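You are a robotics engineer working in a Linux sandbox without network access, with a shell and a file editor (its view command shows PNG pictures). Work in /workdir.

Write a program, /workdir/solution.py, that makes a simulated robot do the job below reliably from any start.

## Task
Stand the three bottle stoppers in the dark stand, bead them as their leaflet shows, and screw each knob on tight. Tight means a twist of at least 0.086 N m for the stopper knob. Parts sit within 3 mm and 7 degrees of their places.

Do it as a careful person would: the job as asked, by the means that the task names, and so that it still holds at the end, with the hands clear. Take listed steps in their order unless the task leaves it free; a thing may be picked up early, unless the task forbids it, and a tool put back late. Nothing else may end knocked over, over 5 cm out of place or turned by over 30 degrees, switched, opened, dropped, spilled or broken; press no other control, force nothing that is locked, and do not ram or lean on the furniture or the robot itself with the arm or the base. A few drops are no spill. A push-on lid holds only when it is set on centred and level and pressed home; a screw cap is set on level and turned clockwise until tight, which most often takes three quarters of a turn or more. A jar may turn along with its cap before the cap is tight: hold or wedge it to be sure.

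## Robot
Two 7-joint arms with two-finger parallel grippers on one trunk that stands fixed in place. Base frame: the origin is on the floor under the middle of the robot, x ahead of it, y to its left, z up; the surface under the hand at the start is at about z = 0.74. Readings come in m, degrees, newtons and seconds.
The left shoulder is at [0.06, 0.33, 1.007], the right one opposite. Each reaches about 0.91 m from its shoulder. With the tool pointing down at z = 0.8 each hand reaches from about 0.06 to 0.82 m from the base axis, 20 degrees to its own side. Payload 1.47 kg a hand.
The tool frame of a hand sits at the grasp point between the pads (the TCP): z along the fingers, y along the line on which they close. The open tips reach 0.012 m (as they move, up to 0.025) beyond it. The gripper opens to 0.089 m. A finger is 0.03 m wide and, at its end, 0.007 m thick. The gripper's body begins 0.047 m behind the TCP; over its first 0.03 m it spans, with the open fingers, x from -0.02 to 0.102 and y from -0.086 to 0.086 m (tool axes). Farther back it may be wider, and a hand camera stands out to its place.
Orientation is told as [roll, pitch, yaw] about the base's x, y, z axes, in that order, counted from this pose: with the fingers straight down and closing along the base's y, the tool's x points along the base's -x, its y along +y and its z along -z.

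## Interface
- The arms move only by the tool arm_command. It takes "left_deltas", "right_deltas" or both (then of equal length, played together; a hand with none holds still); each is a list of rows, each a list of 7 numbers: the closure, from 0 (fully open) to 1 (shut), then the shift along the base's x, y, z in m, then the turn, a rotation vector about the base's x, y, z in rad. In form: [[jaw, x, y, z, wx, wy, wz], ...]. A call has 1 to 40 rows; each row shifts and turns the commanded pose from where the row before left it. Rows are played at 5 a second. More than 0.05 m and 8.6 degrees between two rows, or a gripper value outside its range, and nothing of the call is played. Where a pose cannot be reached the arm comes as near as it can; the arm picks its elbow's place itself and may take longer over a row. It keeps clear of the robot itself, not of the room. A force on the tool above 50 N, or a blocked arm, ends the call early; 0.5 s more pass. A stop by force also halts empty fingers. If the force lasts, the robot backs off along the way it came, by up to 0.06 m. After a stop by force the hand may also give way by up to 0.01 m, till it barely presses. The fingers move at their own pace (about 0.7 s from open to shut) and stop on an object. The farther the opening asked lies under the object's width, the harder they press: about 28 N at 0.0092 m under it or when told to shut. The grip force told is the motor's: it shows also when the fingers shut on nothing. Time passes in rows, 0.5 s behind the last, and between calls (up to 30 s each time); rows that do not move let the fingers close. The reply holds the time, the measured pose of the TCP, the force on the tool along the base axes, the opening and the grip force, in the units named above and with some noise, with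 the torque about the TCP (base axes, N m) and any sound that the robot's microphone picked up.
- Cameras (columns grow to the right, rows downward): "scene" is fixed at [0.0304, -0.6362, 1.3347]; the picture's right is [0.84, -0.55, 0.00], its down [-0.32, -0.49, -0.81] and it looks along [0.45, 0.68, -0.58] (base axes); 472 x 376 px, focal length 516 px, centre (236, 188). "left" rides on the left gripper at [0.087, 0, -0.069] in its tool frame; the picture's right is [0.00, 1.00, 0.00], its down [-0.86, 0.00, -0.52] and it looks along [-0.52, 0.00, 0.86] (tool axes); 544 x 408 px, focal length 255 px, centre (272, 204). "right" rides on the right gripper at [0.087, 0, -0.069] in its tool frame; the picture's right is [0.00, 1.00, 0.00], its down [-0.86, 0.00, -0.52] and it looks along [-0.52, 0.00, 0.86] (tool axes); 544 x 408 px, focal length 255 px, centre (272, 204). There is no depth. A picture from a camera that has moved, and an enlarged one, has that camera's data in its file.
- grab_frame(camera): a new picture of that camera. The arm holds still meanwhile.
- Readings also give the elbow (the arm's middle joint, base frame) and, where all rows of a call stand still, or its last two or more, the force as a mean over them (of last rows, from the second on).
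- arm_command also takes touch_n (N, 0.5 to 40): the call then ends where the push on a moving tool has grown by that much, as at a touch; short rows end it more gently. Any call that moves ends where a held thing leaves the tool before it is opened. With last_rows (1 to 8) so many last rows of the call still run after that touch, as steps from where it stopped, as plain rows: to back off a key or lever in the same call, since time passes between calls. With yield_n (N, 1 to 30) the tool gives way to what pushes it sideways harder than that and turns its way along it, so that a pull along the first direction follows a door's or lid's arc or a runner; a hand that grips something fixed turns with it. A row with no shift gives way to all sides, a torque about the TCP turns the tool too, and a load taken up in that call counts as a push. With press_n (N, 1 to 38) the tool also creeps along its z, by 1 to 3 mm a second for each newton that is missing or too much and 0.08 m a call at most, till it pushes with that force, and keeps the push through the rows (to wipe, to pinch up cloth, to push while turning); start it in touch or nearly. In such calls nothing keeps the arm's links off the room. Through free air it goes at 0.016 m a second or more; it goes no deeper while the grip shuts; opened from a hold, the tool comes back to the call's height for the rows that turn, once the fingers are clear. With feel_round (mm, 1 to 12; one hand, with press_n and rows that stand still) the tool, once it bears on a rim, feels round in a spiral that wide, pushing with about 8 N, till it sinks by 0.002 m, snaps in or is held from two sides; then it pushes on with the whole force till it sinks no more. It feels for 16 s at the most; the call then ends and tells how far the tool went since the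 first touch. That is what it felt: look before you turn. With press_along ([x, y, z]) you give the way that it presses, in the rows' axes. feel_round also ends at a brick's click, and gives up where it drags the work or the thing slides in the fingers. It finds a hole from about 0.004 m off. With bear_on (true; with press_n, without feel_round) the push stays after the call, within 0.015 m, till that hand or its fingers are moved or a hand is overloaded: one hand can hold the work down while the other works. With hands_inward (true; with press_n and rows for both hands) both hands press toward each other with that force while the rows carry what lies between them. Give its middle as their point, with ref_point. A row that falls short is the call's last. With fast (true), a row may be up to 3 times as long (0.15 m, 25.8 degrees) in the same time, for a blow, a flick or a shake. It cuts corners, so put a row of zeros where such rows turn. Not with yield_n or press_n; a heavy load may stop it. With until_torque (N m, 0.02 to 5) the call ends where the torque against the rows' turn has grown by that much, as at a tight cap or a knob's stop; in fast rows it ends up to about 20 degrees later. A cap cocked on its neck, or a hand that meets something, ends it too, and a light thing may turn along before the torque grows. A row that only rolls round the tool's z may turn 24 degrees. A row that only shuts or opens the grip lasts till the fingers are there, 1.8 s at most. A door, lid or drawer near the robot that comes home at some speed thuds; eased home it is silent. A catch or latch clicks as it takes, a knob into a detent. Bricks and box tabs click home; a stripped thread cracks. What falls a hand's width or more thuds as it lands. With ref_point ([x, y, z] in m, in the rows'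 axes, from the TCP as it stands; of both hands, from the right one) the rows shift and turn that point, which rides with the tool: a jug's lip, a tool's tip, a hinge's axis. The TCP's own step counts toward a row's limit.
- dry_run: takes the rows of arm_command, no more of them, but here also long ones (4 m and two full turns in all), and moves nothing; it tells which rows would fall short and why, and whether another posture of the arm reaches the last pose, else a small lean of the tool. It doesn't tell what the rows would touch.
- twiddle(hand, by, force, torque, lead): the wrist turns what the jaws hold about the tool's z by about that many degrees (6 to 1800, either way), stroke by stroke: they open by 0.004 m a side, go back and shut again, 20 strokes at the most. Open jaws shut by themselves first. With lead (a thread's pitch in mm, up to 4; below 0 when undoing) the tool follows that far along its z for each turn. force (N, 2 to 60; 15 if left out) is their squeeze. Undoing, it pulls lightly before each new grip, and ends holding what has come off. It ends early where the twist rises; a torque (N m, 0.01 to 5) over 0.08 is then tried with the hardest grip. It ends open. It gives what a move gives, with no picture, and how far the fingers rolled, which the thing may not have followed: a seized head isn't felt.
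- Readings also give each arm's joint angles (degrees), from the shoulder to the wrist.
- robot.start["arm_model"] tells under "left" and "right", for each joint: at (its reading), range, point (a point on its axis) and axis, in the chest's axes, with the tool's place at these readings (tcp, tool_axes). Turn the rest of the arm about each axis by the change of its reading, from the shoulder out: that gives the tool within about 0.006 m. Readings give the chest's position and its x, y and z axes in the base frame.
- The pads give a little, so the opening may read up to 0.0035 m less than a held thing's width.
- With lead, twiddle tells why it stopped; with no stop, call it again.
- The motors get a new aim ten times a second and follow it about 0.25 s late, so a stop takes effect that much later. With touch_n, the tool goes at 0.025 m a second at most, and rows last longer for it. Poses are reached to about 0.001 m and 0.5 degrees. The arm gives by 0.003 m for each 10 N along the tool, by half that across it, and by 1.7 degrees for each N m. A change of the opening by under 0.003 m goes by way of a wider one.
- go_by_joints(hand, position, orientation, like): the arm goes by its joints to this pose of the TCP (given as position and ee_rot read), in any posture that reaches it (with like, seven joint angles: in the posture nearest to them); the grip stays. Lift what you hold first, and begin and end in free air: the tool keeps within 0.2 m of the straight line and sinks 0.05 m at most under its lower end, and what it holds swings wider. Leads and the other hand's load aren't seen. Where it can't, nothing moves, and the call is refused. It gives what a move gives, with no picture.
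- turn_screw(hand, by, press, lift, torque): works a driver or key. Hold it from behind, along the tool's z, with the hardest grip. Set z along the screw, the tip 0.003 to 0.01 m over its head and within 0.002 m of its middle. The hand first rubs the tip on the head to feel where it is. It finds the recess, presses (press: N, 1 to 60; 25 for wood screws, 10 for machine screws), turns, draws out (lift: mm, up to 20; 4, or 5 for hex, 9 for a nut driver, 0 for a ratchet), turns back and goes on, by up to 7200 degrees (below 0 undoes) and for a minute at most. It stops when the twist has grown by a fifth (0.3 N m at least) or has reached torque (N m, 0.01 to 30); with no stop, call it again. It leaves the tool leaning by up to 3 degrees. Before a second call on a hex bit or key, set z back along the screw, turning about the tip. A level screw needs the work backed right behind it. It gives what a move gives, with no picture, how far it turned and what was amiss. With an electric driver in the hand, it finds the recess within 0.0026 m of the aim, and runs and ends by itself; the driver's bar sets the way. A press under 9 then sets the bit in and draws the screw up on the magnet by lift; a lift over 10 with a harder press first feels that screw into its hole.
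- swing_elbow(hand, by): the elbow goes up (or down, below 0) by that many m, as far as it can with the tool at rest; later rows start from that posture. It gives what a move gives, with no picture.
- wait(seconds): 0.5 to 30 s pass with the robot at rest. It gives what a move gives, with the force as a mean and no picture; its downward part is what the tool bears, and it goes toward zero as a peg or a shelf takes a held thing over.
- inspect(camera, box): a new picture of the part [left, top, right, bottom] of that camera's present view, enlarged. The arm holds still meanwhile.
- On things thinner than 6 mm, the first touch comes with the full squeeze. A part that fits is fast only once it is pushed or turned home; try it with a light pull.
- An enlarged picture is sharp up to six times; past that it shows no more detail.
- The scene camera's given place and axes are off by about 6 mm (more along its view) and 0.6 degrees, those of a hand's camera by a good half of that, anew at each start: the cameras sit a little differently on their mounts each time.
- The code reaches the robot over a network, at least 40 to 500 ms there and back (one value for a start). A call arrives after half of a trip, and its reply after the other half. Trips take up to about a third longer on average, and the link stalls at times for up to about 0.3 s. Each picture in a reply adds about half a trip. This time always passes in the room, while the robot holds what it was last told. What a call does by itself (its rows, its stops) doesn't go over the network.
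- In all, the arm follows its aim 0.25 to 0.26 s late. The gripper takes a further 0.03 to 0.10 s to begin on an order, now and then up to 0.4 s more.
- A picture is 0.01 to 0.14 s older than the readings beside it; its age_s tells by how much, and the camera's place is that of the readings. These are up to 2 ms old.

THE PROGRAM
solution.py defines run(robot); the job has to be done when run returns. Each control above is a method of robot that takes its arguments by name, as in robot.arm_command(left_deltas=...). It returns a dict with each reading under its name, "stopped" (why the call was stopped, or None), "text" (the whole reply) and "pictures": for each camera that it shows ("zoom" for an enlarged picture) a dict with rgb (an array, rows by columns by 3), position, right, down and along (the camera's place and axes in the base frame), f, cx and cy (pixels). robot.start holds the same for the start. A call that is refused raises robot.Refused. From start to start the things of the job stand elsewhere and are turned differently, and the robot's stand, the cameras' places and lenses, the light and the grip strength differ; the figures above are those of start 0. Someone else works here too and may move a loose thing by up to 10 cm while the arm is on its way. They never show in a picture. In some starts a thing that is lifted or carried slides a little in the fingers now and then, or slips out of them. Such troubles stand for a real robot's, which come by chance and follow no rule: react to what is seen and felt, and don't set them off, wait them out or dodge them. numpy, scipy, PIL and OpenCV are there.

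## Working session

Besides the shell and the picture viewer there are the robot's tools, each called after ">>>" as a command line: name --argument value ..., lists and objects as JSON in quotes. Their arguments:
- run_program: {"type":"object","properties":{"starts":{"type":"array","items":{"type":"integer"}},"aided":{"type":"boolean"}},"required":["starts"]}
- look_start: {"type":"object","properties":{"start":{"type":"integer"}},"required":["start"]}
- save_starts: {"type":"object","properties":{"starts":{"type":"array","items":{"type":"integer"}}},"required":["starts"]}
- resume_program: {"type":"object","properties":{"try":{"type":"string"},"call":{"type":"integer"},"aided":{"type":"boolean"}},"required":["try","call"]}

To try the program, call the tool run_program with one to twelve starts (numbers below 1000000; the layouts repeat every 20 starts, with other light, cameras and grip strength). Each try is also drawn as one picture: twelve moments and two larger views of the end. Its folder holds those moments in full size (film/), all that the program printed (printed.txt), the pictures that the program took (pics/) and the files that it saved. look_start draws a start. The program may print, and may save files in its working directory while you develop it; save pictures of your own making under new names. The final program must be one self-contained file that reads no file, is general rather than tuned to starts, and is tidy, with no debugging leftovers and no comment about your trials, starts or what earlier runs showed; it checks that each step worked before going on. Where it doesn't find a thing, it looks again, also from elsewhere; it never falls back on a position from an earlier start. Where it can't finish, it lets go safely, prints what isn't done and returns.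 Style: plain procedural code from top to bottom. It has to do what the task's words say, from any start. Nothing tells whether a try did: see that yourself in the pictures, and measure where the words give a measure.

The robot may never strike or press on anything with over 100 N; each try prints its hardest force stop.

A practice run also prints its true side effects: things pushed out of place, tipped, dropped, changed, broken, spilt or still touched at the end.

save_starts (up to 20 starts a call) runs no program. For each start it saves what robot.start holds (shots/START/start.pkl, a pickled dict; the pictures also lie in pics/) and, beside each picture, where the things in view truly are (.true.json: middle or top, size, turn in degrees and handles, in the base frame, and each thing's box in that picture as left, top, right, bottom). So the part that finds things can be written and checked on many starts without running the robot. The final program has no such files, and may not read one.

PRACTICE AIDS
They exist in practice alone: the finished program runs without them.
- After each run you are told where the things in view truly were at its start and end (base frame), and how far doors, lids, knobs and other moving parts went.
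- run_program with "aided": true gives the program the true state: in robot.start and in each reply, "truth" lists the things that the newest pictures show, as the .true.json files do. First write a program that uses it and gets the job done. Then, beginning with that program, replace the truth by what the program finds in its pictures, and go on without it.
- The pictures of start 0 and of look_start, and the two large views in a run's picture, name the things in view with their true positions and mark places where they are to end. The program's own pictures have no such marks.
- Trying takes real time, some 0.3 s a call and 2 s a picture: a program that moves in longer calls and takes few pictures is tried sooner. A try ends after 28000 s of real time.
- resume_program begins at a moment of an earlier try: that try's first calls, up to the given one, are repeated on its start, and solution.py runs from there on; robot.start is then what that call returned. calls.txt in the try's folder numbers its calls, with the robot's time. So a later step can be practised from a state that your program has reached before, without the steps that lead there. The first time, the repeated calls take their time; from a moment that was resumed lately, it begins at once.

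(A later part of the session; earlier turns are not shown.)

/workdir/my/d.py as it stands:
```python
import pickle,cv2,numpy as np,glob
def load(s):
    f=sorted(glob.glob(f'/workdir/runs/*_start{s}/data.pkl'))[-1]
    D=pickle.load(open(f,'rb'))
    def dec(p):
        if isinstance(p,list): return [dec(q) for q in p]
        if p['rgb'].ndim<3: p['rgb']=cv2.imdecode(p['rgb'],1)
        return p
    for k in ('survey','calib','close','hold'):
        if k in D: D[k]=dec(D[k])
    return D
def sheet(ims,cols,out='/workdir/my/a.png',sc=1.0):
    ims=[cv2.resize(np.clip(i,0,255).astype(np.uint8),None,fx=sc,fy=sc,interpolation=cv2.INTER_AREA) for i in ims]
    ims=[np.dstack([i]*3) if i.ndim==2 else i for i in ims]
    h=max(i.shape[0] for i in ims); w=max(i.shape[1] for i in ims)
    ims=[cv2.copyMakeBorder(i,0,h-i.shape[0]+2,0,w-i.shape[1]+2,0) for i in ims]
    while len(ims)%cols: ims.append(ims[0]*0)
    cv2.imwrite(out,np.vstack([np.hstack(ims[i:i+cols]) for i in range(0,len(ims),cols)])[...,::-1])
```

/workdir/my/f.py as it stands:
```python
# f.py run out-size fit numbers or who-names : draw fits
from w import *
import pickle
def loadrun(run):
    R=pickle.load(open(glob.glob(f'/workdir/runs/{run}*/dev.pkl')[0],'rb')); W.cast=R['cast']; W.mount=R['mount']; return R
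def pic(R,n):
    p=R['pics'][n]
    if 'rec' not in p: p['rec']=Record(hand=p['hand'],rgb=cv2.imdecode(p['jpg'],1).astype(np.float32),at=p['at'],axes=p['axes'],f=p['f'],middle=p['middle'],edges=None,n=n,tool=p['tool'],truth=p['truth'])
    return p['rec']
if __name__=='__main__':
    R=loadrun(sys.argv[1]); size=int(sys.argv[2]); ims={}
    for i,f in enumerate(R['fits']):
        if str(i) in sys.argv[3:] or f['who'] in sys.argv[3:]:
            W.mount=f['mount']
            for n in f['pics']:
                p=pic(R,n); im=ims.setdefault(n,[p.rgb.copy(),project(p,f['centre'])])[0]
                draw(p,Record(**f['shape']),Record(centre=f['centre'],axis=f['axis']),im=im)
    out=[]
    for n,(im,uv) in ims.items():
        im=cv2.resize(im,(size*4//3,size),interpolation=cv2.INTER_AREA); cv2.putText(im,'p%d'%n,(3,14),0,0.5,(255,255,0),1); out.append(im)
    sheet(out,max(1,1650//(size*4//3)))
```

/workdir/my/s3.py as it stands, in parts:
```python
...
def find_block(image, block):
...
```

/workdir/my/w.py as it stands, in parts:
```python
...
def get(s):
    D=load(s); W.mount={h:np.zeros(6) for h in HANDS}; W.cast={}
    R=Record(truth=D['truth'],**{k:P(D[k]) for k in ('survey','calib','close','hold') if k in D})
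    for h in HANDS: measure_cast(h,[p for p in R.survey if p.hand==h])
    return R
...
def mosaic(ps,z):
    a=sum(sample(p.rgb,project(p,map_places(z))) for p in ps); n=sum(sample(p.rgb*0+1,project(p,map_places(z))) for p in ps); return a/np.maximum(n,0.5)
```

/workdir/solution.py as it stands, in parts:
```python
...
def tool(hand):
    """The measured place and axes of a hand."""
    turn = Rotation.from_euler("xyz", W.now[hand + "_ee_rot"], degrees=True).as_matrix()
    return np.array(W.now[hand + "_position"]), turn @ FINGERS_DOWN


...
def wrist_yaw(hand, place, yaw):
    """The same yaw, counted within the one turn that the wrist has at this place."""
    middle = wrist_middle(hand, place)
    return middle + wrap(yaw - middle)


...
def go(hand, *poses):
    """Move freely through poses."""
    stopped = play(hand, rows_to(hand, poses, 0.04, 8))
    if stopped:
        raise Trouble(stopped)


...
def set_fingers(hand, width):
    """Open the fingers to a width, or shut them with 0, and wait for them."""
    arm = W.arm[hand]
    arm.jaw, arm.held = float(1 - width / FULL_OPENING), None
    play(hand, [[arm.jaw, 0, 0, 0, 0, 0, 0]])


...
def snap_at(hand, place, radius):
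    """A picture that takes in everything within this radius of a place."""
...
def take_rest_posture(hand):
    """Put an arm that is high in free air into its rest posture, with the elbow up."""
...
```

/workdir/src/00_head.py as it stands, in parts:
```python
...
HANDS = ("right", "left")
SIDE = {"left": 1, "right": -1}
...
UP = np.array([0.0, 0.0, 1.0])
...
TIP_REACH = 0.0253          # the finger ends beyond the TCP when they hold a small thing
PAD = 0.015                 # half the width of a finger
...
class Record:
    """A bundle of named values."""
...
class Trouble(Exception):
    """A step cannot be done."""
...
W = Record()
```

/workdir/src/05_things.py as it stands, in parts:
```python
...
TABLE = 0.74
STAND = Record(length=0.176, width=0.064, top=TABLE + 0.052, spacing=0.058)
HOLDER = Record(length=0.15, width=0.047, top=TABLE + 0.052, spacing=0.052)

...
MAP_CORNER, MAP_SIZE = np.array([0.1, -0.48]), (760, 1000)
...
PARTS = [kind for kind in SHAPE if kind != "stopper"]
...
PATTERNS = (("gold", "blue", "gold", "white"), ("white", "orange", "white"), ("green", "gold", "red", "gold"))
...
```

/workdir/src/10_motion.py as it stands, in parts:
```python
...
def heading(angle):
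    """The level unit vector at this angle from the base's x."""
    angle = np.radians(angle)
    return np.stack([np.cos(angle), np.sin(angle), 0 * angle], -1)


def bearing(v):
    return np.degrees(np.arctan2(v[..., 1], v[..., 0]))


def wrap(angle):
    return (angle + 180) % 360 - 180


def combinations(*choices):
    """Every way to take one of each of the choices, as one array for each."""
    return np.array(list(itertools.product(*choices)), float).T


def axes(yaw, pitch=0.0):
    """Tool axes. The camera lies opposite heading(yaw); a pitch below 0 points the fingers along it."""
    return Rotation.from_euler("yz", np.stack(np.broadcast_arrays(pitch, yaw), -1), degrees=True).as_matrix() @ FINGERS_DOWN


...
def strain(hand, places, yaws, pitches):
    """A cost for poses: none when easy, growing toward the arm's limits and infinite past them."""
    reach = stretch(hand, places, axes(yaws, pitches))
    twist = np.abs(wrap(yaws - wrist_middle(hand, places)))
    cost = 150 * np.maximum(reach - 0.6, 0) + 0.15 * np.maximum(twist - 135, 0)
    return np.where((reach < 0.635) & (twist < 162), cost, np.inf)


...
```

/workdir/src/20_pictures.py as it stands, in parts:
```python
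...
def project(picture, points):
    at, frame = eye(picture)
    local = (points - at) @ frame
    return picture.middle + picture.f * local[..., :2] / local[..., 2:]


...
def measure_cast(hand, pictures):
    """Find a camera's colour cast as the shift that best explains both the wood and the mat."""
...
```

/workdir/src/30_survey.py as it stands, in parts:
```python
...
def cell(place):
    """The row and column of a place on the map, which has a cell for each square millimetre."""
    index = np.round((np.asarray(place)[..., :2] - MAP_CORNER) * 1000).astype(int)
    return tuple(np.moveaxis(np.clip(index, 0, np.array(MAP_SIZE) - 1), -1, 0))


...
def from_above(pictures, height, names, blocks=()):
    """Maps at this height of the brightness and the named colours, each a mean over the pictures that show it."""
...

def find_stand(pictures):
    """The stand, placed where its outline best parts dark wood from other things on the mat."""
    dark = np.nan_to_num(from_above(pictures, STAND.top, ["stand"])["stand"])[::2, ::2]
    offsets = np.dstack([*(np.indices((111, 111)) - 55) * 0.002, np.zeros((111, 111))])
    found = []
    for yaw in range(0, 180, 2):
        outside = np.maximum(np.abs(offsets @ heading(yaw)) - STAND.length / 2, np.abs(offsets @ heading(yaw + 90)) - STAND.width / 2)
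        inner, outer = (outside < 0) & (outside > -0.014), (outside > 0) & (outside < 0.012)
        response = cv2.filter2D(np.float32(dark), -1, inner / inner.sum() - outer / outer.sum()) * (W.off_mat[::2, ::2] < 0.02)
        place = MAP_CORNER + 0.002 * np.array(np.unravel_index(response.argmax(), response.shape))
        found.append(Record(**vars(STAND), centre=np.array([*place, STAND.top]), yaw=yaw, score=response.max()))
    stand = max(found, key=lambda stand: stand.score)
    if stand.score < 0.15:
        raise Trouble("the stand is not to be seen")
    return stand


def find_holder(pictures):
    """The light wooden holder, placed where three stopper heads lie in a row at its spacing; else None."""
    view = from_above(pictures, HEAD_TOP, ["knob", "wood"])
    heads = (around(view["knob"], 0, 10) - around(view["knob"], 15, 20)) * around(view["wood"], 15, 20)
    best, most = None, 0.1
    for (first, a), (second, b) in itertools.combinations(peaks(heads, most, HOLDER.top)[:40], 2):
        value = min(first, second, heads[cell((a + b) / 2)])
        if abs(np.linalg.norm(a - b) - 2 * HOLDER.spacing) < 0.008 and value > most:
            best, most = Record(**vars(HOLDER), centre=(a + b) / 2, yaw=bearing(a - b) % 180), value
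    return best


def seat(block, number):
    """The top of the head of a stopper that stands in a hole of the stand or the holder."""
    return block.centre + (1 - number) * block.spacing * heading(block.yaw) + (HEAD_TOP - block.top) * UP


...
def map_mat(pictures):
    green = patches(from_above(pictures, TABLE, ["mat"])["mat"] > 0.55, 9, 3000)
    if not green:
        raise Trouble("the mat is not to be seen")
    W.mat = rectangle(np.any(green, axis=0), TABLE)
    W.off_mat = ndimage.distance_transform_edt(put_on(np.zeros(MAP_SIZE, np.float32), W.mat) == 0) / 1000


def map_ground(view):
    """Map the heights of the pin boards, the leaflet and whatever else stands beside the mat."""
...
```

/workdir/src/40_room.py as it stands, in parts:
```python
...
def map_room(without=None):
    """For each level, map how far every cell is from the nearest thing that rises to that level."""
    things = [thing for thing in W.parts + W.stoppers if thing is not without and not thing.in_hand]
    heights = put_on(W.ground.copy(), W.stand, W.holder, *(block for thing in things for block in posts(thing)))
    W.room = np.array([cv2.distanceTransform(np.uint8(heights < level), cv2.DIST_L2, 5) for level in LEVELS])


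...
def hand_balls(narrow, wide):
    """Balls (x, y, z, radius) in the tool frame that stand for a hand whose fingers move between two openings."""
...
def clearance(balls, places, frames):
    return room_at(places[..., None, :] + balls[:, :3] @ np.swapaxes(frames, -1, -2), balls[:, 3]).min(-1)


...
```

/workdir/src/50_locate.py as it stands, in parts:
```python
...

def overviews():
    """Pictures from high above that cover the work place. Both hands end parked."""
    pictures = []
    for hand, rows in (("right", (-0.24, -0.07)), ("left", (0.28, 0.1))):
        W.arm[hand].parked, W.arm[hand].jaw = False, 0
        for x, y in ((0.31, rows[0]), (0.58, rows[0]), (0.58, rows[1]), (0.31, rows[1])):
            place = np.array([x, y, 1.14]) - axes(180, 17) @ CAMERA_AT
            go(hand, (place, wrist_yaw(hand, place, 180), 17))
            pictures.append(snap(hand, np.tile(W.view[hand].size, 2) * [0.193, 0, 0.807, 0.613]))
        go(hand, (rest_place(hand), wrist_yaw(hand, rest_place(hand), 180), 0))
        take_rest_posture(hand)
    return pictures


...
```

```bash
cd /workdir && python - <<'E'
import json,glob
t=json.load(open(glob.glob('shots/0/pics/*scene.true.json')[0]))
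print(type(t), list(t)[:5] if isinstance(t,dict) else '')
for x in (t['things'] if isinstance(t,dict) and 'things' in t else t): print({k:v for k,v in x.items() if k not in('box',)})
E
grep -E "at (hold_head|over_rod|screw_knob)" runs/020_start106/log.txt | tail -3; sed -n '/== knob on stopper 1/,$p' runs/020_start106/log.txt | cut -c1-200
```

```text
<class 'dict'> ['time_s', 'things']
{'name': 'dark stopper stand', 'centre': [0.391, -0.024, 0.766], 'size': [0.176, 0.064, 0.052], 'yaw': -98.0, 'tilt': 0, 'foot_top_z': [0.74, 0.792]}
{'name': 'bottle stopper', 'centre': [0.486, 0.039, 0.807], 'size': [0.025, 0.025, 0.12], 'yaw': -94.0, 'tilt': 0, 'foot_top_z': [0.747, 0.867]}
{'name': 'gold disc bead', 'centre': [0.302, 0.132, 0.745], 'size': [0.018, 0.018, 0.01], 'yaw': -10.0, 'tilt': 0, 'foot_top_z': [0.74, 0.75]}
{'name': 'blue ball bead', 'centre': [0.333, -0.27, 0.75], 'size': [0.022, 0.022, 0.02], 'yaw': 160.0, 'tilt': 0, 'foot_top_z': [0.74, 0.76]}
{'name': 'gold disc bead', 'centre': [0.427, 0.276, 0.754], 'size': [0.018, 0.018, 0.01], 'yaw': 28.0, 'tilt': 0, 'foot_top_z': [0.749, 0.759]}
{'name': 'white ball bead', 'centre': [0.442, -0.264, 0.747], 'size': [0.016, 0.016, 0.014], 'yaw': -90.0, 'tilt': 0, 'foot_top_z': [0.74, 0.754]}
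{'name': 'bottle stopper', 'centre': [0.482, -0.013, 0.807], 'size': [0.025, 0.025, 0.12], 'yaw': -94.0, 'tilt': 0, 'foot_top_z': [0.747, 0.867]}
{'name': 'white ball bead', 'centre': [0.312, -0.085, 0.747], 'size': [0.016, 0.016, 0.014], 'yaw': 117.0, 'tilt': 0, 'foot_top_z': [0.74, 0.754]}
{'name': 'orange ball bead', 'centre': [0.552, -0.178, 0.753], 'size': [0.028, 0.028, 0.026], 'yaw': 108.0, 'tilt': 0, 'foot_top_z': [0.74, 0.766]}
{'name': 'white ball bead', 'centre': [0.26, 0.085, 0.747], 'size': [0.016, 0.016, 0.014], 'yaw': 79.0, 'tilt': 0, 'foot_top_z': [0.74, 0.754]}
{'name': 'bottle stopper', 'centre': [0.479, -0.065, 0.807], 'size': [0.025, 0.025, 0.12], 'yaw': -94.0, 'tilt': 0, 'foot_top_z': [0.747, 0.867]}
{'name': 'green ring bead', 'centre': [0.297, -0.006, 0.746], 'size': [0.024, 0.024, 0.012], 'yaw': -90.0, 'tilt': 0, 'foot_top_z': [0.74, 0.752]}
{'name': 'gold disc bead', 'centre': [0.3, 0.2, 0.745], 'size': [0.018, 0.018, 0.01], 'yaw': -123.0, 'tilt': 0, 'foot_top_z': [0.74, 0.75]}
{'name': 'red barrel bead', 'centre': [0.422, -0.192, 0.76], 'size': [0.019, 0.019, 0.022], 'yaw': 138.0, 'tilt': 0, 'foot_top_z': [0.749, 0.771]}
{'name': 'gold disc bead', 'centre': [0.24, 0.04, 0.745], 'size': [0.018, 0.018, 0.01], 'yaw': 37.0, 'tilt': 0, 'foot_top_z': [0.74, 0.75]}
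{'name': 'stopper knob', 'centre': [0.573, -0.064, 0.748], 'size': [0.018, 0.018, 0.016], 'yaw': 5.0, 'tilt': 0, 'foot_top_z': [0.74, 0.756]}
 820.1   at screw_knob right [ 350. -219.  920.] yaw -30 pitch 0 cost 0.6 off [-0.3 -1.  -0.3] J [-102   47  129  150  -37   69  -97]
 826.0   at hold_head left [411.  19. 843.] yaw 229 pitch -55 cost 1.9 off [-0.8  1.1  0.8] J [ 15  25   6 116  51  73  39]
 843.8   at over_rod right [380. -19. 911.] yaw 0 pitch 0 cost 3.1 off [ 0.  -1.   0.4] J [ -48   14   95  127  -16   55 -123]
 776.4 == knob on stopper 1
 784.1   fit#128 rest_pose white p90 0.20 moved [0.2 1.4 2.3] lean 67
 784.1   fit#130 rest_pose knob p90 0.41 moved [ 0. -0. -0.] lean 2
 800.9   at fetch right [591. -85. 798.] yaw -30 pitch 0 cost 5.7 off [-0.3 -1.2  0.2] J [-18  49  54  98 -46  58 -98]
 801.7   fit#131 grip knob p91 0.42 moved [ 0.4 -1.   0. ] lean 0
 820.1   at screw_knob right [ 350. -219.  920.] yaw -30 pitch 0 cost 0.6 off [-0.3 -1.  -0.3] J [-102   47  129  150  -37   69  -97]
 826.0   at hold_head left [411.  19. 843.] yaw 229 pitch -55 cost 1.9 off [-0.8  1.1  0.8] J [ 15  25   6 116  51  73  39]
 839.7   stop hold_head {'touch_n': 1.5} stopped in row 11 (left hand): the force on the tool changed z 0.8183 F [0.1, -0.3, 0.7]
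 843.8   at over_rod right [380. -19. 911.] yaw 0 pitch 0 cost 3.1 off [ 0.  -1.   0.4] J [ -48   14   95  127  -16   55 -123]
 843.8   fit#132 refit_held knob p93 0.32 moved [-0.2  0.7  0.4] lean 1
 843.8   fit#133 find_tip rod p93 0.44 moved [0.2 0.1 0. ] lean 0 err [0.9 0.3 0. ]
 850.8   stop find_tip {'touch_n': 3} stopped in row 10 (right hand): the force on the tool change z 0.8896 F [0.1, 0.1, 0.2]
 860.1   stop screw_knob {'touch_n': 3} stopped in row 6 (right hand): the force on the tool changed z 0.8904 F [-1.1, -0.5, -2.0]
 950.5   stop screw_knob {'until_torque': 0.07} stopped in row 12 (right hand): the torque grew by the amoun z 0.8856 F [0.3, -0.1, -0.5]
 965.2   stop screw_knob {'until_torque': 0.14} stopped in row 9 (right hand): the torque grew by the amount z 0.8852 F [-0.1, -0.2, -0.3]
 970.4   stop screw_knob {'until_torque': 0.14} stopped in row 3 (right hand): the torque grew by the amount z 0.8856 F [-1.0, -0.5, 0.1]
 986.9 == knob on stopper 2
 994.1   fit#135 rest_pose white p95 0.27 moved [0.  0.  0.2] lean 53 err [ 5.2 -5.6 -7.2]
 994.1   fit#137 rest_pose knob p95 0.45 moved [0.2 0.1 0.4] lean 2 err [0.8 0.6 0.8]
```

```bash
cd /workdir/my && cat > s4.py <<'E'
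from f import *
ims=[]
for run in ('020_start108','020_start117'):
    R=loadrun(run); ps=[pic(R,n) for n in range(8)]
    st=[t for t in R['pics'][20]['truth'] or [] if 'stand' in t['name']]
    map_mat(ps); s=find_stand(ps); print(run,s.centre,s.yaw,s.score,st[:1])
    v=from_above(ps,STAND.top,['stand'])['stand']
    i,j=cell(s.centre); sl=np.s_[i-130:i+130,j-130:j+130]
    ims+= [mosaic(ps,STAND.top)[sl], np.dstack([np.nan_to_num(v)[sl]*255]*3)]
sheet(ims,4,sc=1.5)
E
python s4.py
```

```text
020_start108 [0.44 0.06 0.79] 90 0.3730406 [{'name': 'dark stopper stand', 'centre': [0.45, 0.059, 0.766], 'size': [0.176, 0.064, 0.052], 'yaw': -91.0, 'tilt': 0, 'foot_top_z': [0.74, 0.792]}]
020_start117 [ 0.45 -0.03  0.79] 90 0.39543968 [{'name': 'dark stopper stand', 'centre': [0.456, -0.026, 0.766], 'size': [0.176, 0.064, 0.052], 'yaw': -88.0, 'tilt': 0, 'foot_top_z': [0.74, 0.792]}]
```

View /workdir/my/a.png

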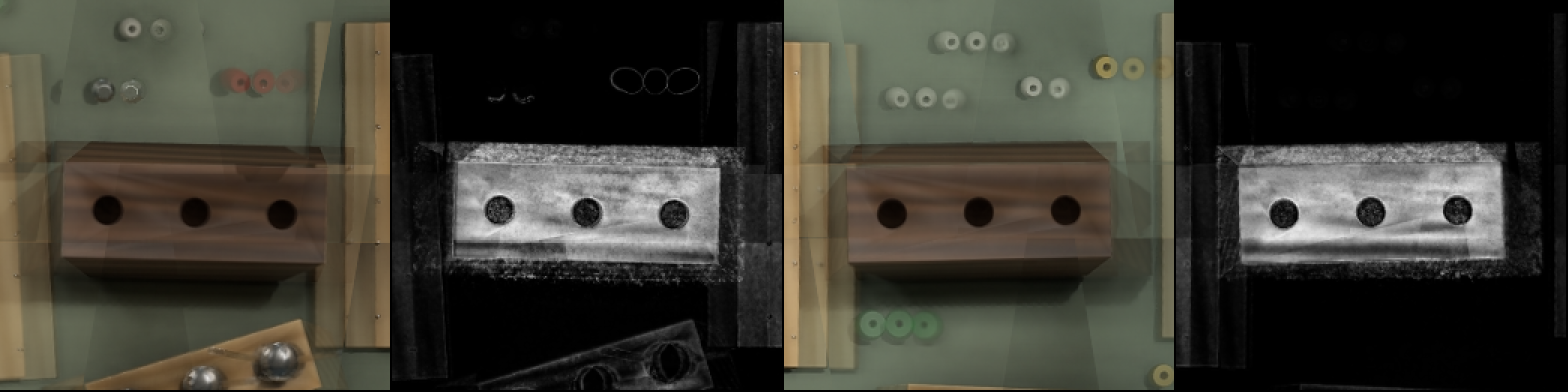

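```bash
cd /workdir && python - <<'E'
import re
p='src/30_survey.py'; s=open(p).read()
old=s[s.index('def find_stand'):s.index('def find_holder')]
new='''def find_stand(pictures):
    """The stand, placed where dark wood best fills its outline but not its three holes."""
    dark = np.float32(np.nan_to_num(from_above(pictures, STAND.top, ["stand"])["stand"])[::2, ::2])
    offsets = np.dstack([*(np.indices((111, 111)) - 55) * 0.002, np.zeros((111, 111))])
    found = []
    for yaw in range(0, 180, 2):
        along, across = np.abs(offsets @ heading(yaw)), np.abs(offsets @ heading(yaw + 90))
        outside = np.maximum(along - STAND.length / 2, across - STAND.width / 2)
        off_hole = np.hypot(np.minimum(along, np.abs(along - STAND.spacing)), across)
        wood, rim, holes = (mask / mask.sum() for mask in ((outside < 0) & (off_hole > 0.013), (outside > 0) & (outside < 0.012), off_hole < 0.01))
        response = cv2.filter2D(dark, -1, wood - (rim + holes) / 2) * (W.off_mat[::2, ::2] < 0.02)
        place = MAP_CORNER + 0.002 * np.array(np.unravel_index(response.argmax(), response.shape))
        found.append(Record(**vars(STAND), centre=np.array([*place, STAND.top]), yaw=yaw, score=response.max()))
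    stand = max(found, key=lambda stand: stand.score)
    if stand.score < 0.15:
        raise Trouble("the stand is not to be seen")
    return stand


'''
open(p,'w').write(s.replace(old,new))
E
cd my; cat > s4.py <<'E'
from f import *
def rep(name,ps,st):
    map_mat(ps); s=find_stand(ps); print(name,(s.centre-st['centre'])[:2]*1000,round(wrap(2*(s.yaw-st['yaw']))/2,1),'%.2f'%s.score)
for s in (43,48,49,57,47,42,20,21,23):
    D=get(s); rep(s,D.survey,[t for t in D.truth if 'stand' in t['name']][0])
for run in ('020_start108','020_start117','019_start0'):
    R=loadrun(run); n=[i for i,p in enumerate(R['pics']) if p['who'].startswith('overviews') or 'overviews' in p['who']]
    print(run,n[:3],len(n))
    st=[t for p in R['pics'] for t in p['truth'] or [] if 'stand' in t['name']][0]
    for k in range(0,len(n),8): rep(run,[pic(R,i) for i in n[k:k+8]],st)
    if len(n)==0: rep(run,[pic(R,i) for i in range(8)],st)
E
python s4.py
```

```text
43 [-2.  0.] 0.0 0.43
48 [ 0. -1.] 1.0 0.39
49 [-1. -3.] 0.0 0.47
57 [ 3. -3.] -1.0 0.37
47 [ 0. -2.] -1.0 0.55
42 [-2.  1.] 0.0 0.46
20 [-1. -4.] 0.0 0.43
21 [ 3. -1.] -1.0 0.45
23 [-2. -2.] 1.0 0.47
020_start108 [] 0
020_start108 [0. 1.] 1.0 0.36
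020_start117 [] 0
020_start117 [1. 1.] 1.0 0.38
019_start0 [] 0
019_start0 [-1.  0.] 0.0 0.61
```

```bash
cd /workdir/my && cat > lay.py <<'E'
from w import *
import json,pickle
def layout(n,beaded=True):
    t=json.load(open(glob.glob(f'/workdir/shots/{n}/pics/*scene.true.json')[0]))['things']
    S=pickle.load(open(f'/workdir/shots/{n}/start.pkl','rb'))
    W.shoulder={hand: np.add(S["arm_model"][hand]["point"][0], S["chest position"]) for hand in HANDS}
    st=[x for x in t if 'stand' in x['name']][0]; bs=np.array([x['centre'] for x in t if 'bottle' in x['name']])
    W.stand=Record(**vars(STAND),centre=np.array([*st['centre'][:2],STAND.top]),yaw=st['yaw']%180)
    a,b=max(itertools.combinations(bs,2),key=lambda p:np.linalg.norm(p[0]-p[1]))
    W.holder=Record(**vars(HOLDER),centre=np.array([*((a+b)/2)[:2],HOLDER.top]),yaw=bearing(a-b)%180)
    W.ground=np.full(MAP_SIZE,TABLE,np.float32); W.parts=[]; W.truth=t
    W.stoppers=[Record(kind="stopper",number=k,centre=seat(W.stand,k),axis=UP,beads=list(PATTERNS[k]),placed=True,capped=True,in_hand=False) for k in range(3)]
    return len(bs)
E
cat > h2.py <<'E'
from lay import *
for n in range(20):
    nb=layout(n); o=[]
    for s in W.stoppers:
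        q=[]
        for h in HANDS:
            map_room(s)
            yaws,pitches=combinations(range(0,360,10),(-55,-60)); frames=axes(yaws,pitches)
            wide=s.number==1
            places=s.centre*[1,1,0]+(STAND.top+0.0012)*UP-heading(yaws)*(0.0095 if wide else 0.004)-frames@[PAD,0,TIP_REACH]
            balls=hand_balls(0.024,0.04)
            clear=np.minimum(clearance(balls,places,frames),clearance(balls,places-0.04*frames[...,2],frames))
            ok=(clear>0.002)&np.isfinite(strain(h,places,yaws,pitches))&(pitches==-55)
            rel=wrap(yaws*-SIDE[h])   # 90 = from own side, 0 = from the robot
            r=sorted(rel[ok]); runs=[]
            for v in r:
                if runs and v-runs[-1][1]<=10: runs[-1][1]=v
                else: runs.append([v,v])
            q.append(h[0]+':'+','.join('%d..%d'%tuple(x) for x in runs))
        o.append(' '.join(q))
    print(n,nb,(W.stand.centre[:2]*100).round(),round(W.stand.yaw),'H',(W.holder.centre[:2]*100).round(),'|',' | '.join(o))
E
python h2.py
```

```text
0 3 [39. -2.] 82 H [48. -1.] | r:-180..-180,-90..10,170..170 l:-180..-170,-10..20,60..150 | r:-180..-180,-30..10,170..170 l:-180..-170,-10..20 | r:-20..20,60..160 l:-80..20
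1 3 [40. -4.] 89 H [51. -5.] | r:-180..-170,-100..10 l:-180..-180,-10..20,60..170 | r:-20..20 l:-20..20 | r:-10..10,60..150 l:-70..10
2 3 [50.  5.] 88 H [65.  7.] | r:-50..10 l:-10..0,50..150 | r:-20..20 l:-20..10 | r:-20..10,60..160 l:-80..20
3 3 [41.  0.] 145 H [61. -3.] | r:-100..30,70..70 l:-70..20,70..140 | r:70..70 l:-70..-40,110..140 | r:60..140 l:-80..-40,110..130
4 3 [38.  3.] 91 H [50.  6.] | r:-70..10 l:-10..10,60..140 | r:-20..20 l:-20..20 | r:-10..20,70..170 l:-170..-160,-100..10
5 3 [46. -6.] 87 H [57. -7.] | r:-90..10 l:-10..20,60..170 | r:-20..10 l:-20..20 | r:-20..10,50..150 l:-60..20
6 3 [32. -2.] 0 H [47. -4.] | r:-130..-80,80..110 l:-110..-80,80..130 | r:-110..-70,70..110 l:-110..-70,80..110 | r:-100..30,80..100 l:-100..40,80..100
7 3 [37.  2.] 3 H [59.  2.] | r:-90..-70,80..140 l:-110..-80,70..140 | r:-110..-70,70..110 l:-110..-70,70..110 | r:-100..30,80..110 l:-110..30,70..100
8 3 [45.  6.] 89 H [57.  6.] | r:-60..10 l:-10..10,50..150 | r:-20..20 l:-20..10 | r:-10..20,60..160 l:-90..10
9 3 [50.  4.] 78 H [60. 11.] | r:-60..0 l:0..10,50..110 | r:-30..10,150..150 l:-10..10 | r:-30..10,60..160 l:-80..20
10 3 [47.  8.] 86 H [62.  9.] | r:-50..10 l:-10..0,50..150 | r:-20..10 l:-10..10 | r:-20..20,60..160 l:-90..10
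11 3 [45.  6.] 90 H [58.  6.] | r:-60..10 l:-10..10,50..160 | r:-20..20 l:-20..10 | r:-10..20,60..150 l:-90..10
12 3 [51.  5.] 87 H [64. 11.] | r:-50..10 l:-10..0,50..130 | r:-20..20 l:-20..10 | r:-20..10,60..150 l:-80..10
13 3 [49.  3.] 94 H [65.  8.] | r:-60..20 l:-20..10,50..140 | r:-10..20 l:-20..10 | r:-10..10,60..160 l:-80..10
14 3 [39.  8.] 100 H [52. 10.] | r:-60..20 l:-20..10,50..140 | r:-10..30 l:-30..10 | r:0..20,70..160 l:-160..-150,-120..0
15 3 [44. -5.] 89 H [57. -5.] | r:-90..10 l:-10..20,60..160 | r:-20..10 l:-20..20 | r:-10..10,50..150 l:-60..10
16 3 [36. 13.] 11 H [51.  8.] | r:90..100 l:-100..-90,70..160 | r:-60..-60,80..120 l:-120..-80,60..100 | r:-70..40,80..110 l:-110..20,60..90
17 3 [46. -3.] 91 H [60.  0.] | r:-80..10 l:-10..10,60..140 | r:-20..20 l:-20..20 | r:-10..10,50..170 l:-60..10
18 3 [51.  9.] 80 H [60. 10.] | r:-40..0 l:0..0,40..150 | r:-30..10 l:-10..10 | r:-20..20,60..150 l:-90..10
19 3 [45. -4.] 84 H [57. -6.] | r:-90..10 l:-10..20,60..160 | r:-20..10 l:-10..20 | r:-20..10,50..150 l:-60..20
```

```bash
cd /workdir && ls runs/020_start103/pics | head -4; ls runs/020_start103/pics | tail -3; cat runs/020_start103/pics/$(ls runs/020_start103/pics | head -1); echo; grep -E "calib|survey|!!|at fetch|at set_down|stop grip" runs/020_start103/log.txt | cut -c1-190 | tail -22
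```

```text
000_left.json
000_left.png
000_right.json
000_right.png
744_zoom.png
746_zoom.json
746_zoom.png
{"position": [0.3235, 0.2167, 1.1461], "right": [-0.0001, 1.0, 0.0005], "down": [0.8567, -0.0002, 0.5159], "along": [0.5159, 0.0004, -0.8567], "f": 254.9, "cx": 272.0, "cy": 204.0, "age_s": 0.036}
 358.1   at fetch right [ 339. -116.  806.] yaw -84 pitch 30 cost 22.8 off [1.3 1.  0.8] J [  68   -8  -40  158   56   28 -119]
 371.2   at set_down right [ 576. -150.  794.] yaw -105 pitch 70 cost 4.4 off [-1.3  0.6  1.3] J [  38   46  -45  121  110   91 -149]
 397.6   at fetch right [ 581. -136.  798.] yaw -100 pitch 0 cost 6.4 off [ 0.7 -0.1 -0.5] J [ 70  49 -60 104  50  59 -91]
 398.4 !!  green bead on stopper 3 the green is not where it should be ['fetch', 'grip', 'locate']
 433.3 survey stand [415.  -0.] 146 holder [613. -28.] wh0.77(653,266) gr0.73(537,-71) kn0.71(655,-167) wh0.70(594,187) go0.68(415,-272) go0.65(545,81) bl0.64(612,134) wh0.63(547,18) kn0.59(
 465.6   at fetch right [536. -70. 798.] yaw -249 pitch 0 cost 6.4 off [-0.3 -1.6  1.6] J [ 14  27  15 111 -10  43 105]
 521.4   at fetch left [613. 134. 800.] yaw 210 pitch 0 cost 5.7 off [ 0.8  2.  -0.5] J [19 34  0 99  0 47 50]
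 571.7   at fetch right [ 340. -226.  812.] yaw -250 pitch 0 cost 5.7 off [ 0.5 -2.1 -0.8] J [-18 -20  43 162  23  36  73]
 617.3   at fetch right [ 415. -274.  799.] yaw -260 pitch 0 cost 8.0 off [-0.4 -0.4  0.6] J [-53  -4  63 151   8  31  83]
 663.2   at fetch right [543.  81. 799.] yaw -239 pitch 0 cost 8.0 off [ 1.7 -1.9  1.2] J [-106  -54  131   82   43   63   78]
 720.5   at fetch left [654. 268. 799.] yaw 110 pitch 0 cost 6.4 off [ 0.9 -0.5  0.8] J [  3  36   4  96  -3  48 -62]
 818.6   at fetch right [400. -75. 796.] yaw -71 pitch 70 cost 24.1 off [-0.3  1.5 -0.8] J [ 113  -81 -112  136  -15   36 -100]
 825.8   stop grip {'touch_n': 4} stopped in row 7 (right hand): the force on the tool changed z 0.7724 F [-0.7, -0.3, -0.1]
 827.4 !!  red bead on stopper 3 the fingers did not get hold of it ['fetch', 'grip']
 860.3 survey stand [415.  -0.] 146 holder [613. -28.] kn0.74(655,-167) wh0.70(594,186) wh0.63(547,18) kn0.59(674,142) re0.55(393,-59) go0.34(507,182) wh0.29(346,394) go0.15(537,372)
 950.8   at fetch right [400. -75. 796.] yaw -71 pitch 70 cost 24.1 off [-0.1  0.8 -1.5] J [ 113  -80 -113  136  -14   36 -101]
 958.0   stop grip {'touch_n': 4} stopped in row 7 (right hand): the force on the tool changed z 0.7723 F [0.2, 0.2, 0.4]
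 959.7 !!  red bead on stopper 3 the fingers did not get hold of it ['fetch', 'grip']
 992.7 survey stand [415.  -0.] 146 holder [613. -28.] kn0.72(655,-167) wh0.72(595,187) wh0.60(547,18) kn0.59(674,142) re0.54(393,-59) go0.34(506,184) go0.16(537,372) kn0.13(346,394)
1074.9   at fetch right [399. -75. 796.] yaw -71 pitch 70 cost 23.9 off [ 0.9  0.7 -1.5] J [-69  87  68 136 -24  38 -93]
1082.1   stop grip {'touch_n': 4} stopped in row 7 (right hand): the force on the tool changed z 0.7720 F [-0.9, -0.1, 1.1]
1083.8 !!  red bead on stopper 3 the fingers did not get hold of it ['fetch', 'grip']
```

```bash
cd /workdir/my && cat > g.py <<'E'
from w import *
import json
from PIL import Image
def rawpics(run):
    out=[]
    for f in sorted(glob.glob(f'/workdir/runs/{run}/pics/*_zoom.json'),key=lambda f:int(f.split('/')[-1].split('_')[0])):
        p=json.load(open(f)); out.append(Record(hand='right',file=f,rgb=np.asarray(Image.open(f[:-4]+'png').convert('RGB'),np.float32),at=np.array(p['position']),axes=np.array([p['right'],p['down'],p['along']]).T,f=p['f'],middle=np.array([p['cx'],p['cy']])-0.5,edges=None))
    return out
E
cat > s5.py <<'E'
from g import *
ps=rawpics('020_start103'); print(len(ps))
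ov=[i for i,p in enumerate(ps) if p.at[2]>1.12]; print(ov)
S=[ps[i] for i in ov[-8:]]
for p in S[4:]: p.hand='left'
W.mount={h:np.zeros(6) for h in HANDS}; W.cast={}
for h in HANDS: measure_cast(h,[p for p in S if p.hand==h])
W.stand=None; W.stoppers=[]; map_mat(S); W.stand=find_stand(S); W.holder=Record(**vars(HOLDER),centre=np.array([.613,-.028,.792]),yaw=90)
view=from_above(S,TABLE+0.011,["mat","wood","cloth",*PARTS],[W.stand,W.holder]); view["bare"]=np.maximum.reduce([view[n] for n in ("mat","wood","cloth")]); map_ground(view)
m=mosaic(S,0.749); g=np.dstack([np.clip((W.ground-TABLE)*8000,0,255)]*3)
b=hand_balls(0.0184,0.0284); P=np.array([.399,-.075,.772])+b[:,:3]@axes(-71,70).T
for p,r in zip(P,b[:,3]):
    if p[2]-r<0.775:
        for im in (m,g): cv2.circle(im,tuple(int(v) for v in cell(p)[::-1]),max(1,int(r*1000)),(255,0,0) if p[2]-r<0.752 else (0,0,255),1)
sl=np.s_[150:480,130:560]
sheet([m[sl],g[sl],cv2.resize(ps[-1].rgb,(430,330))],3,sc=1.25)
E
python s5.py
```

```text
134
[0, 1, 2, 3, 4, 5, 6, 7, 46, 47, 48, 49, 50, 51, 52, 53, 93, 94, 95, 96, 97, 98, 99, 100, 110, 111, 112, 113, 114, 115, 116, 117, 127, 128, 129, 130, 131, 132, 133]
```

View /workdir/my/a.png

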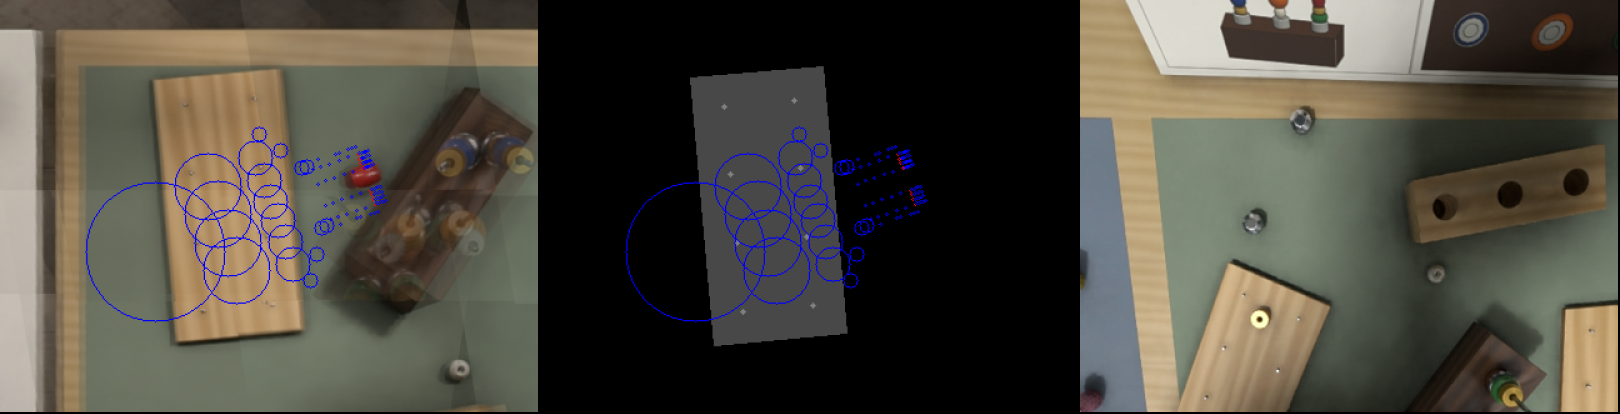

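```bash
cd /workdir && cat src/*.py > solution.py && cat >> solution.py <<'E'

import pickle
def run(robot):
    W.robot, W.now, W.random = robot, dict(robot.start), np.random.default_rng(0)
    W.arm = {hand: Record(jaw=0, yaw=0, held=None) for hand in HANDS}
    W.shoulder = {hand: np.add(robot.start["arm_model"][hand]["point"][0], robot.start["chest position"]) for hand in HANDS}
    W.view = {hand: Record(size=np.array(shot["rgb"].shape[1::-1]), f=shot["f"]) for hand, shot in robot.start["pictures"].items()}
    for hand in reversed(HANDS): take_rest_posture(hand)
    set_fingers('right',0.028)
    out=[]
    go('right',(np.array([0.45,-0.12,1.0]),wrist_yaw('right',np.array([0.45,-0.12,1.0]),180),0))
    go('left',(np.array([0.45,0.26,1.1]),wrist_yaw('left',np.array([0.45,0.26,1.1]),90),80))
    for yaw in (180,270,90):
        go('right',(np.array([0.45,-0.12,1.0]),wrist_yaw('right',np.array([0.45,-0.12,1.0]),yaw),0))
        p=snap_at('left',np.array([0.45,-0.12,1.12]),0.2); out.append((dict(vars(p)),tool('right')))
    pickle.dump(out,open('hand.pkl','wb'))
E
```

```text
(no output)
```

>>> run_program --starts '[0]'

```text
start 0: the program ran to its end; ended at 28 s after 11 calls; force stops 0; side effects: none; picture: runs/021_start0/film.png
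truly, at the start (base frame, m): dark stopper stand middle [0.391, -0.024, 0.766], turned -98.0 degrees; bottle stopper middle [0.486, 0.039, 0.807], turned -94.0 degrees; gold disc bead middle [0.302, 0.132, 0.745], turned -10.0 degrees; blue ball bead middle [0.333, -0.27, 0.75], turned 160.0 degrees; gold disc bead middle [0.427, 0.276, 0.754], turned 28.0 degrees; white ball bead middle [0.442, -0.264, 0.747], turned -90.0 degrees; bottle stopper middle [0.482, -0.013, 0.807], turned -94.0 degrees; white ball bead middle [0.312, -0.085, 0.747], turned 117.0 degrees; orange ball bead middle [0.552, -0.178, 0.753], turned 108.0 degrees; white ball bead middle [0.26, 0.085, 0.747], turned 79.0 degrees; bottle stopper middle [0.479, -0.065, 0.807], turned -94.0 degrees; green ring bead middle [0.297, -0.006, 0.746], turned -90.0 degrees; gold disc bead middle [0.3, 0.2, 0.745], turned -123.0 degrees; red barrel bead middle [0.422, -0.192, 0.76], turned 138.0 degrees; gold disc bead middle [0.24, 0.04, 0.745], turned 37.0 degrees; stopper knob middle [0.573, -0.064, 0.748], turned 5.0 degrees
truly, at the end (base frame, m): dark stopper stand middle [0.391, -0.024, 0.766], turned -98.0 degrees; bottle stopper middle [0.486, 0.039, 0.807], turned -94.0 degrees; gold disc bead middle [0.302, 0.132, 0.745], turned -10.0 degrees; blue ball bead middle [0.333, -0.27, 0.75], turned 160.0 degrees; gold disc bead middle [0.427, 0.276, 0.754], turned 28.0 degrees; white ball bead middle [0.442, -0.264, 0.747], turned -90.0 degrees; bottle stopper middle [0.482, -0.013, 0.807], turned -94.0 degrees; white ball bead middle [0.312, -0.085, 0.747], turned 117.0 degrees; orange ball bead middle [0.552, -0.178, 0.753], turned 108.0 degrees; white ball bead middle [0.26, 0.085, 0.747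], turned 79.0 degrees; bottle stopper middle [0.479, -0.065, 0.807], turned -94.0 degrees; green ring bead middle [0.297, -0.006, 0.746], turned -90.0 degrees; gold disc bead middle [0.3, 0.2, 0.745], turned -123.0 degrees; red barrel bead middle [0.422, -0.192, 0.76], turned 138.0 degrees; gold disc bead middle [0.24, 0.04, 0.745], turned 37.0 degrees; stopper knob middle [0.573, -0.064, 0.748], turned 5.0 degrees
```

```bash
cd /workdir/my && cat > s6.py <<'E'
from w import *
import pickle
W.mount={h:np.zeros(6) for h in HANDS}
ims=[]
for d,(pl,fr) in pickle.load(open('../runs/021_start0/hand.pkl','rb')):
    p=Record(**d); im=cv2.resize(p.rgb,None,fx=1.5,fy=1.5,interpolation=cv2.INTER_CUBIC)
    b=hand_balls(0.028,0.028); P=pl+b[:,:3]@fr.T
    for q,r in zip(P,b[:,3]):
        dist=(q-p.at)@p.axes[:,2]; u=(project(p,q)+0.5)*1.5-0.5
        if r>0.01: cv2.circle(im,(int(u[0]),int(u[1])),max(1,int(1.5*p.f*r/dist)),(255,0,0),1)
    ims.append(im[:,150:680])
sheet(ims,3)
E
python s6.py
```

```text
(no output)
```

View /workdir/my/a.png

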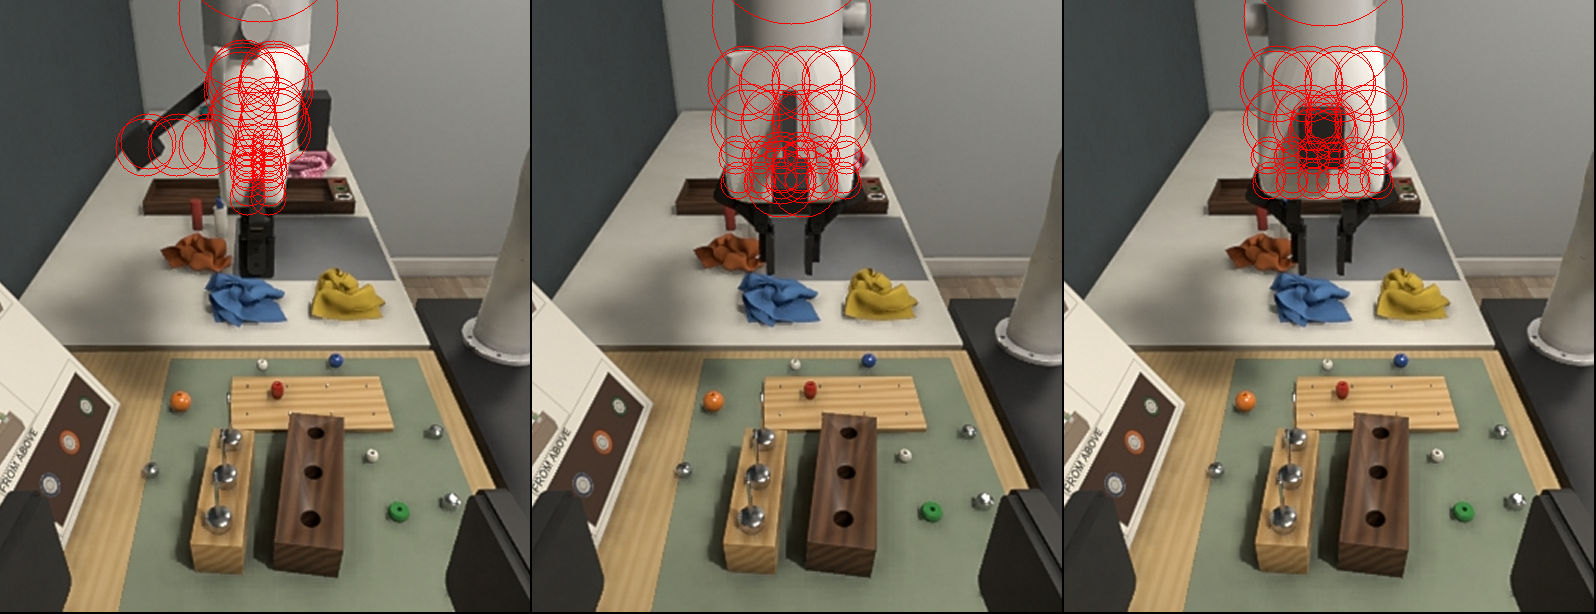

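```bash
cd /workdir && python - <<'E'
p='src/30_survey.py'; s=open(p).read()
old=s[s.index('def find_stand'):s.index('def seat(')]
new='''def find_block(pictures, block):
    """Place the stand or the holder where its colour best fills its outline but not its three holes."""
    colour = np.float32(np.nan_to_num(from_above(pictures, block.top, [block.colour])[block.colour])[::2, ::2])
    offsets = np.dstack([*(np.indices((111, 111)) - 55) * 0.002, np.zeros((111, 111))])
    found = []
    for yaw in block.yaw + np.arange(-90, 90, 2):
        along, across = np.abs(offsets @ heading(yaw)), np.abs(offsets @ heading(yaw + 90))
        outside = np.maximum(along - block.length / 2, across - block.width / 2)
        off_hole = np.hypot(np.minimum(along, np.abs(along - block.spacing)), across)
        masks = (outside < 0) & (off_hole > 0.013), (outside > 0) & (outside < 0.012), off_hole < 0.01
        face, rim, holes = (mask / mask.sum() for mask in masks)
        response = cv2.filter2D(colour, -1, face - (rim + holes) / 2) * (W.off_mat[::2, ::2] < 0.02)
        found.append((response.max(), yaw, *np.unravel_index(response.argmax(), response.shape)))
    score, yaw, *index = max(found)
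    if score < 0.15:
        raise Trouble(f"the {block.name} is not to be seen")
    block.centre, block.yaw = np.array([*(MAP_CORNER + 0.002 * np.array(index)), block.top]), yaw
    return score


'''
open(p,'w').write(s.replace(old,new))
p='src/05_things.py'; s=open(p).read()
s=s.replace('STAND = Record(length','STAND = Record(name="stand", colour="stand", length').replace('HOLDER = Record(length','HOLDER = Record(name="holder", colour="wood", length')
open(p,'w').write(s)
E
cd my; cat > s4.py <<'E'
from f import *
from g import rawpics
ims=[]
def rep(name,ps,truth):
    map_mat(ps); o=[name]
    for B,key in((STAND,'stand'),(HOLDER,'bottle')):
        b=Record(**vars(B),yaw=90)
        try: sc=find_block(ps,b)
        except Trouble: o.append('none'); continue
        c=np.mean([t['centre'] for t in truth if key in t['name']],0) if truth else 0
        o+=[(b.centre-c)[:2]*1000,b.yaw,'%.2f'%sc]
    print(*o)
    v=from_above(ps,STAND.top,['wood'])['wood']; i,j=cell(b.centre); ims.append(np.dstack([np.nan_to_num(np.pad(v,200))[i+100:i+300,j+80:j+320]*255]*3))
for s in (43,48,49,57,47,42,20,21,23):
    D=get(s); rep(s,D.survey,D.truth)
for run in ('020_start108','020_start117','019_start0'):
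    R=loadrun(run); rep(run,[pic(R,i) for i in range(8)],None)
ps=rawpics('020_start103'); ov=[i for i,p in enumerate(ps) if p.at[2]>1.12]
for k in (0,8,16):
    S=[ps[i] for i in ov[k:k+8]]
    for p in S[4:]: p.hand='left'
    W.mount={h:np.zeros(6) for h in HANDS}
    if k==0:
        for h in HANDS: measure_cast(h,[p for p in S if p.hand==h])
    rep('103',S,None)
sheet(ims,5)
E
python s4.py
```

```text
43 [-2.  0.] 146 0.43 [-4.  0.] 100 0.49
48 [ 0. -1.] 90 0.39 [-1.67 -0.33] 106 0.51
49 [-1. -3.] 78 0.47 [-2.67 -1.33] 86 0.45
57 [ 3. -3.] 90 0.37 [0. 0.] 88 0.39
47 [ 0. -2.] 2 0.55 [-1. -1.] 92 0.46
42 [-2.  1.] 88 0.46 [ 0. 54.] 26 0.28
20 [-1. -4.] 82 0.43 [-0.33 -3.  ] 86 0.49
21 [ 3. -1.] 88 0.45 [ 2.67 -0.67] 104 0.42
23 [-2. -2.] 146 0.47 [  66.   -199.67] 88 0.30
020_start108 [450.  60.] 90 0.36 [564.  66.] 106 0.55
020_start117 [458. -26.] 92 0.38 [598.   0.] 88 0.51
019_start0 [390. -24.] 82 0.61 [482. -14.] 86 0.43
103 [412.  -2.] 146 0.54 [610. -28.] 100 0.56
103 [410.  -2.] 146 0.56 [610. -28.] 100 0.59
103 [410.  -2.] 144 0.50 [610. -28.] 100 0.60
```

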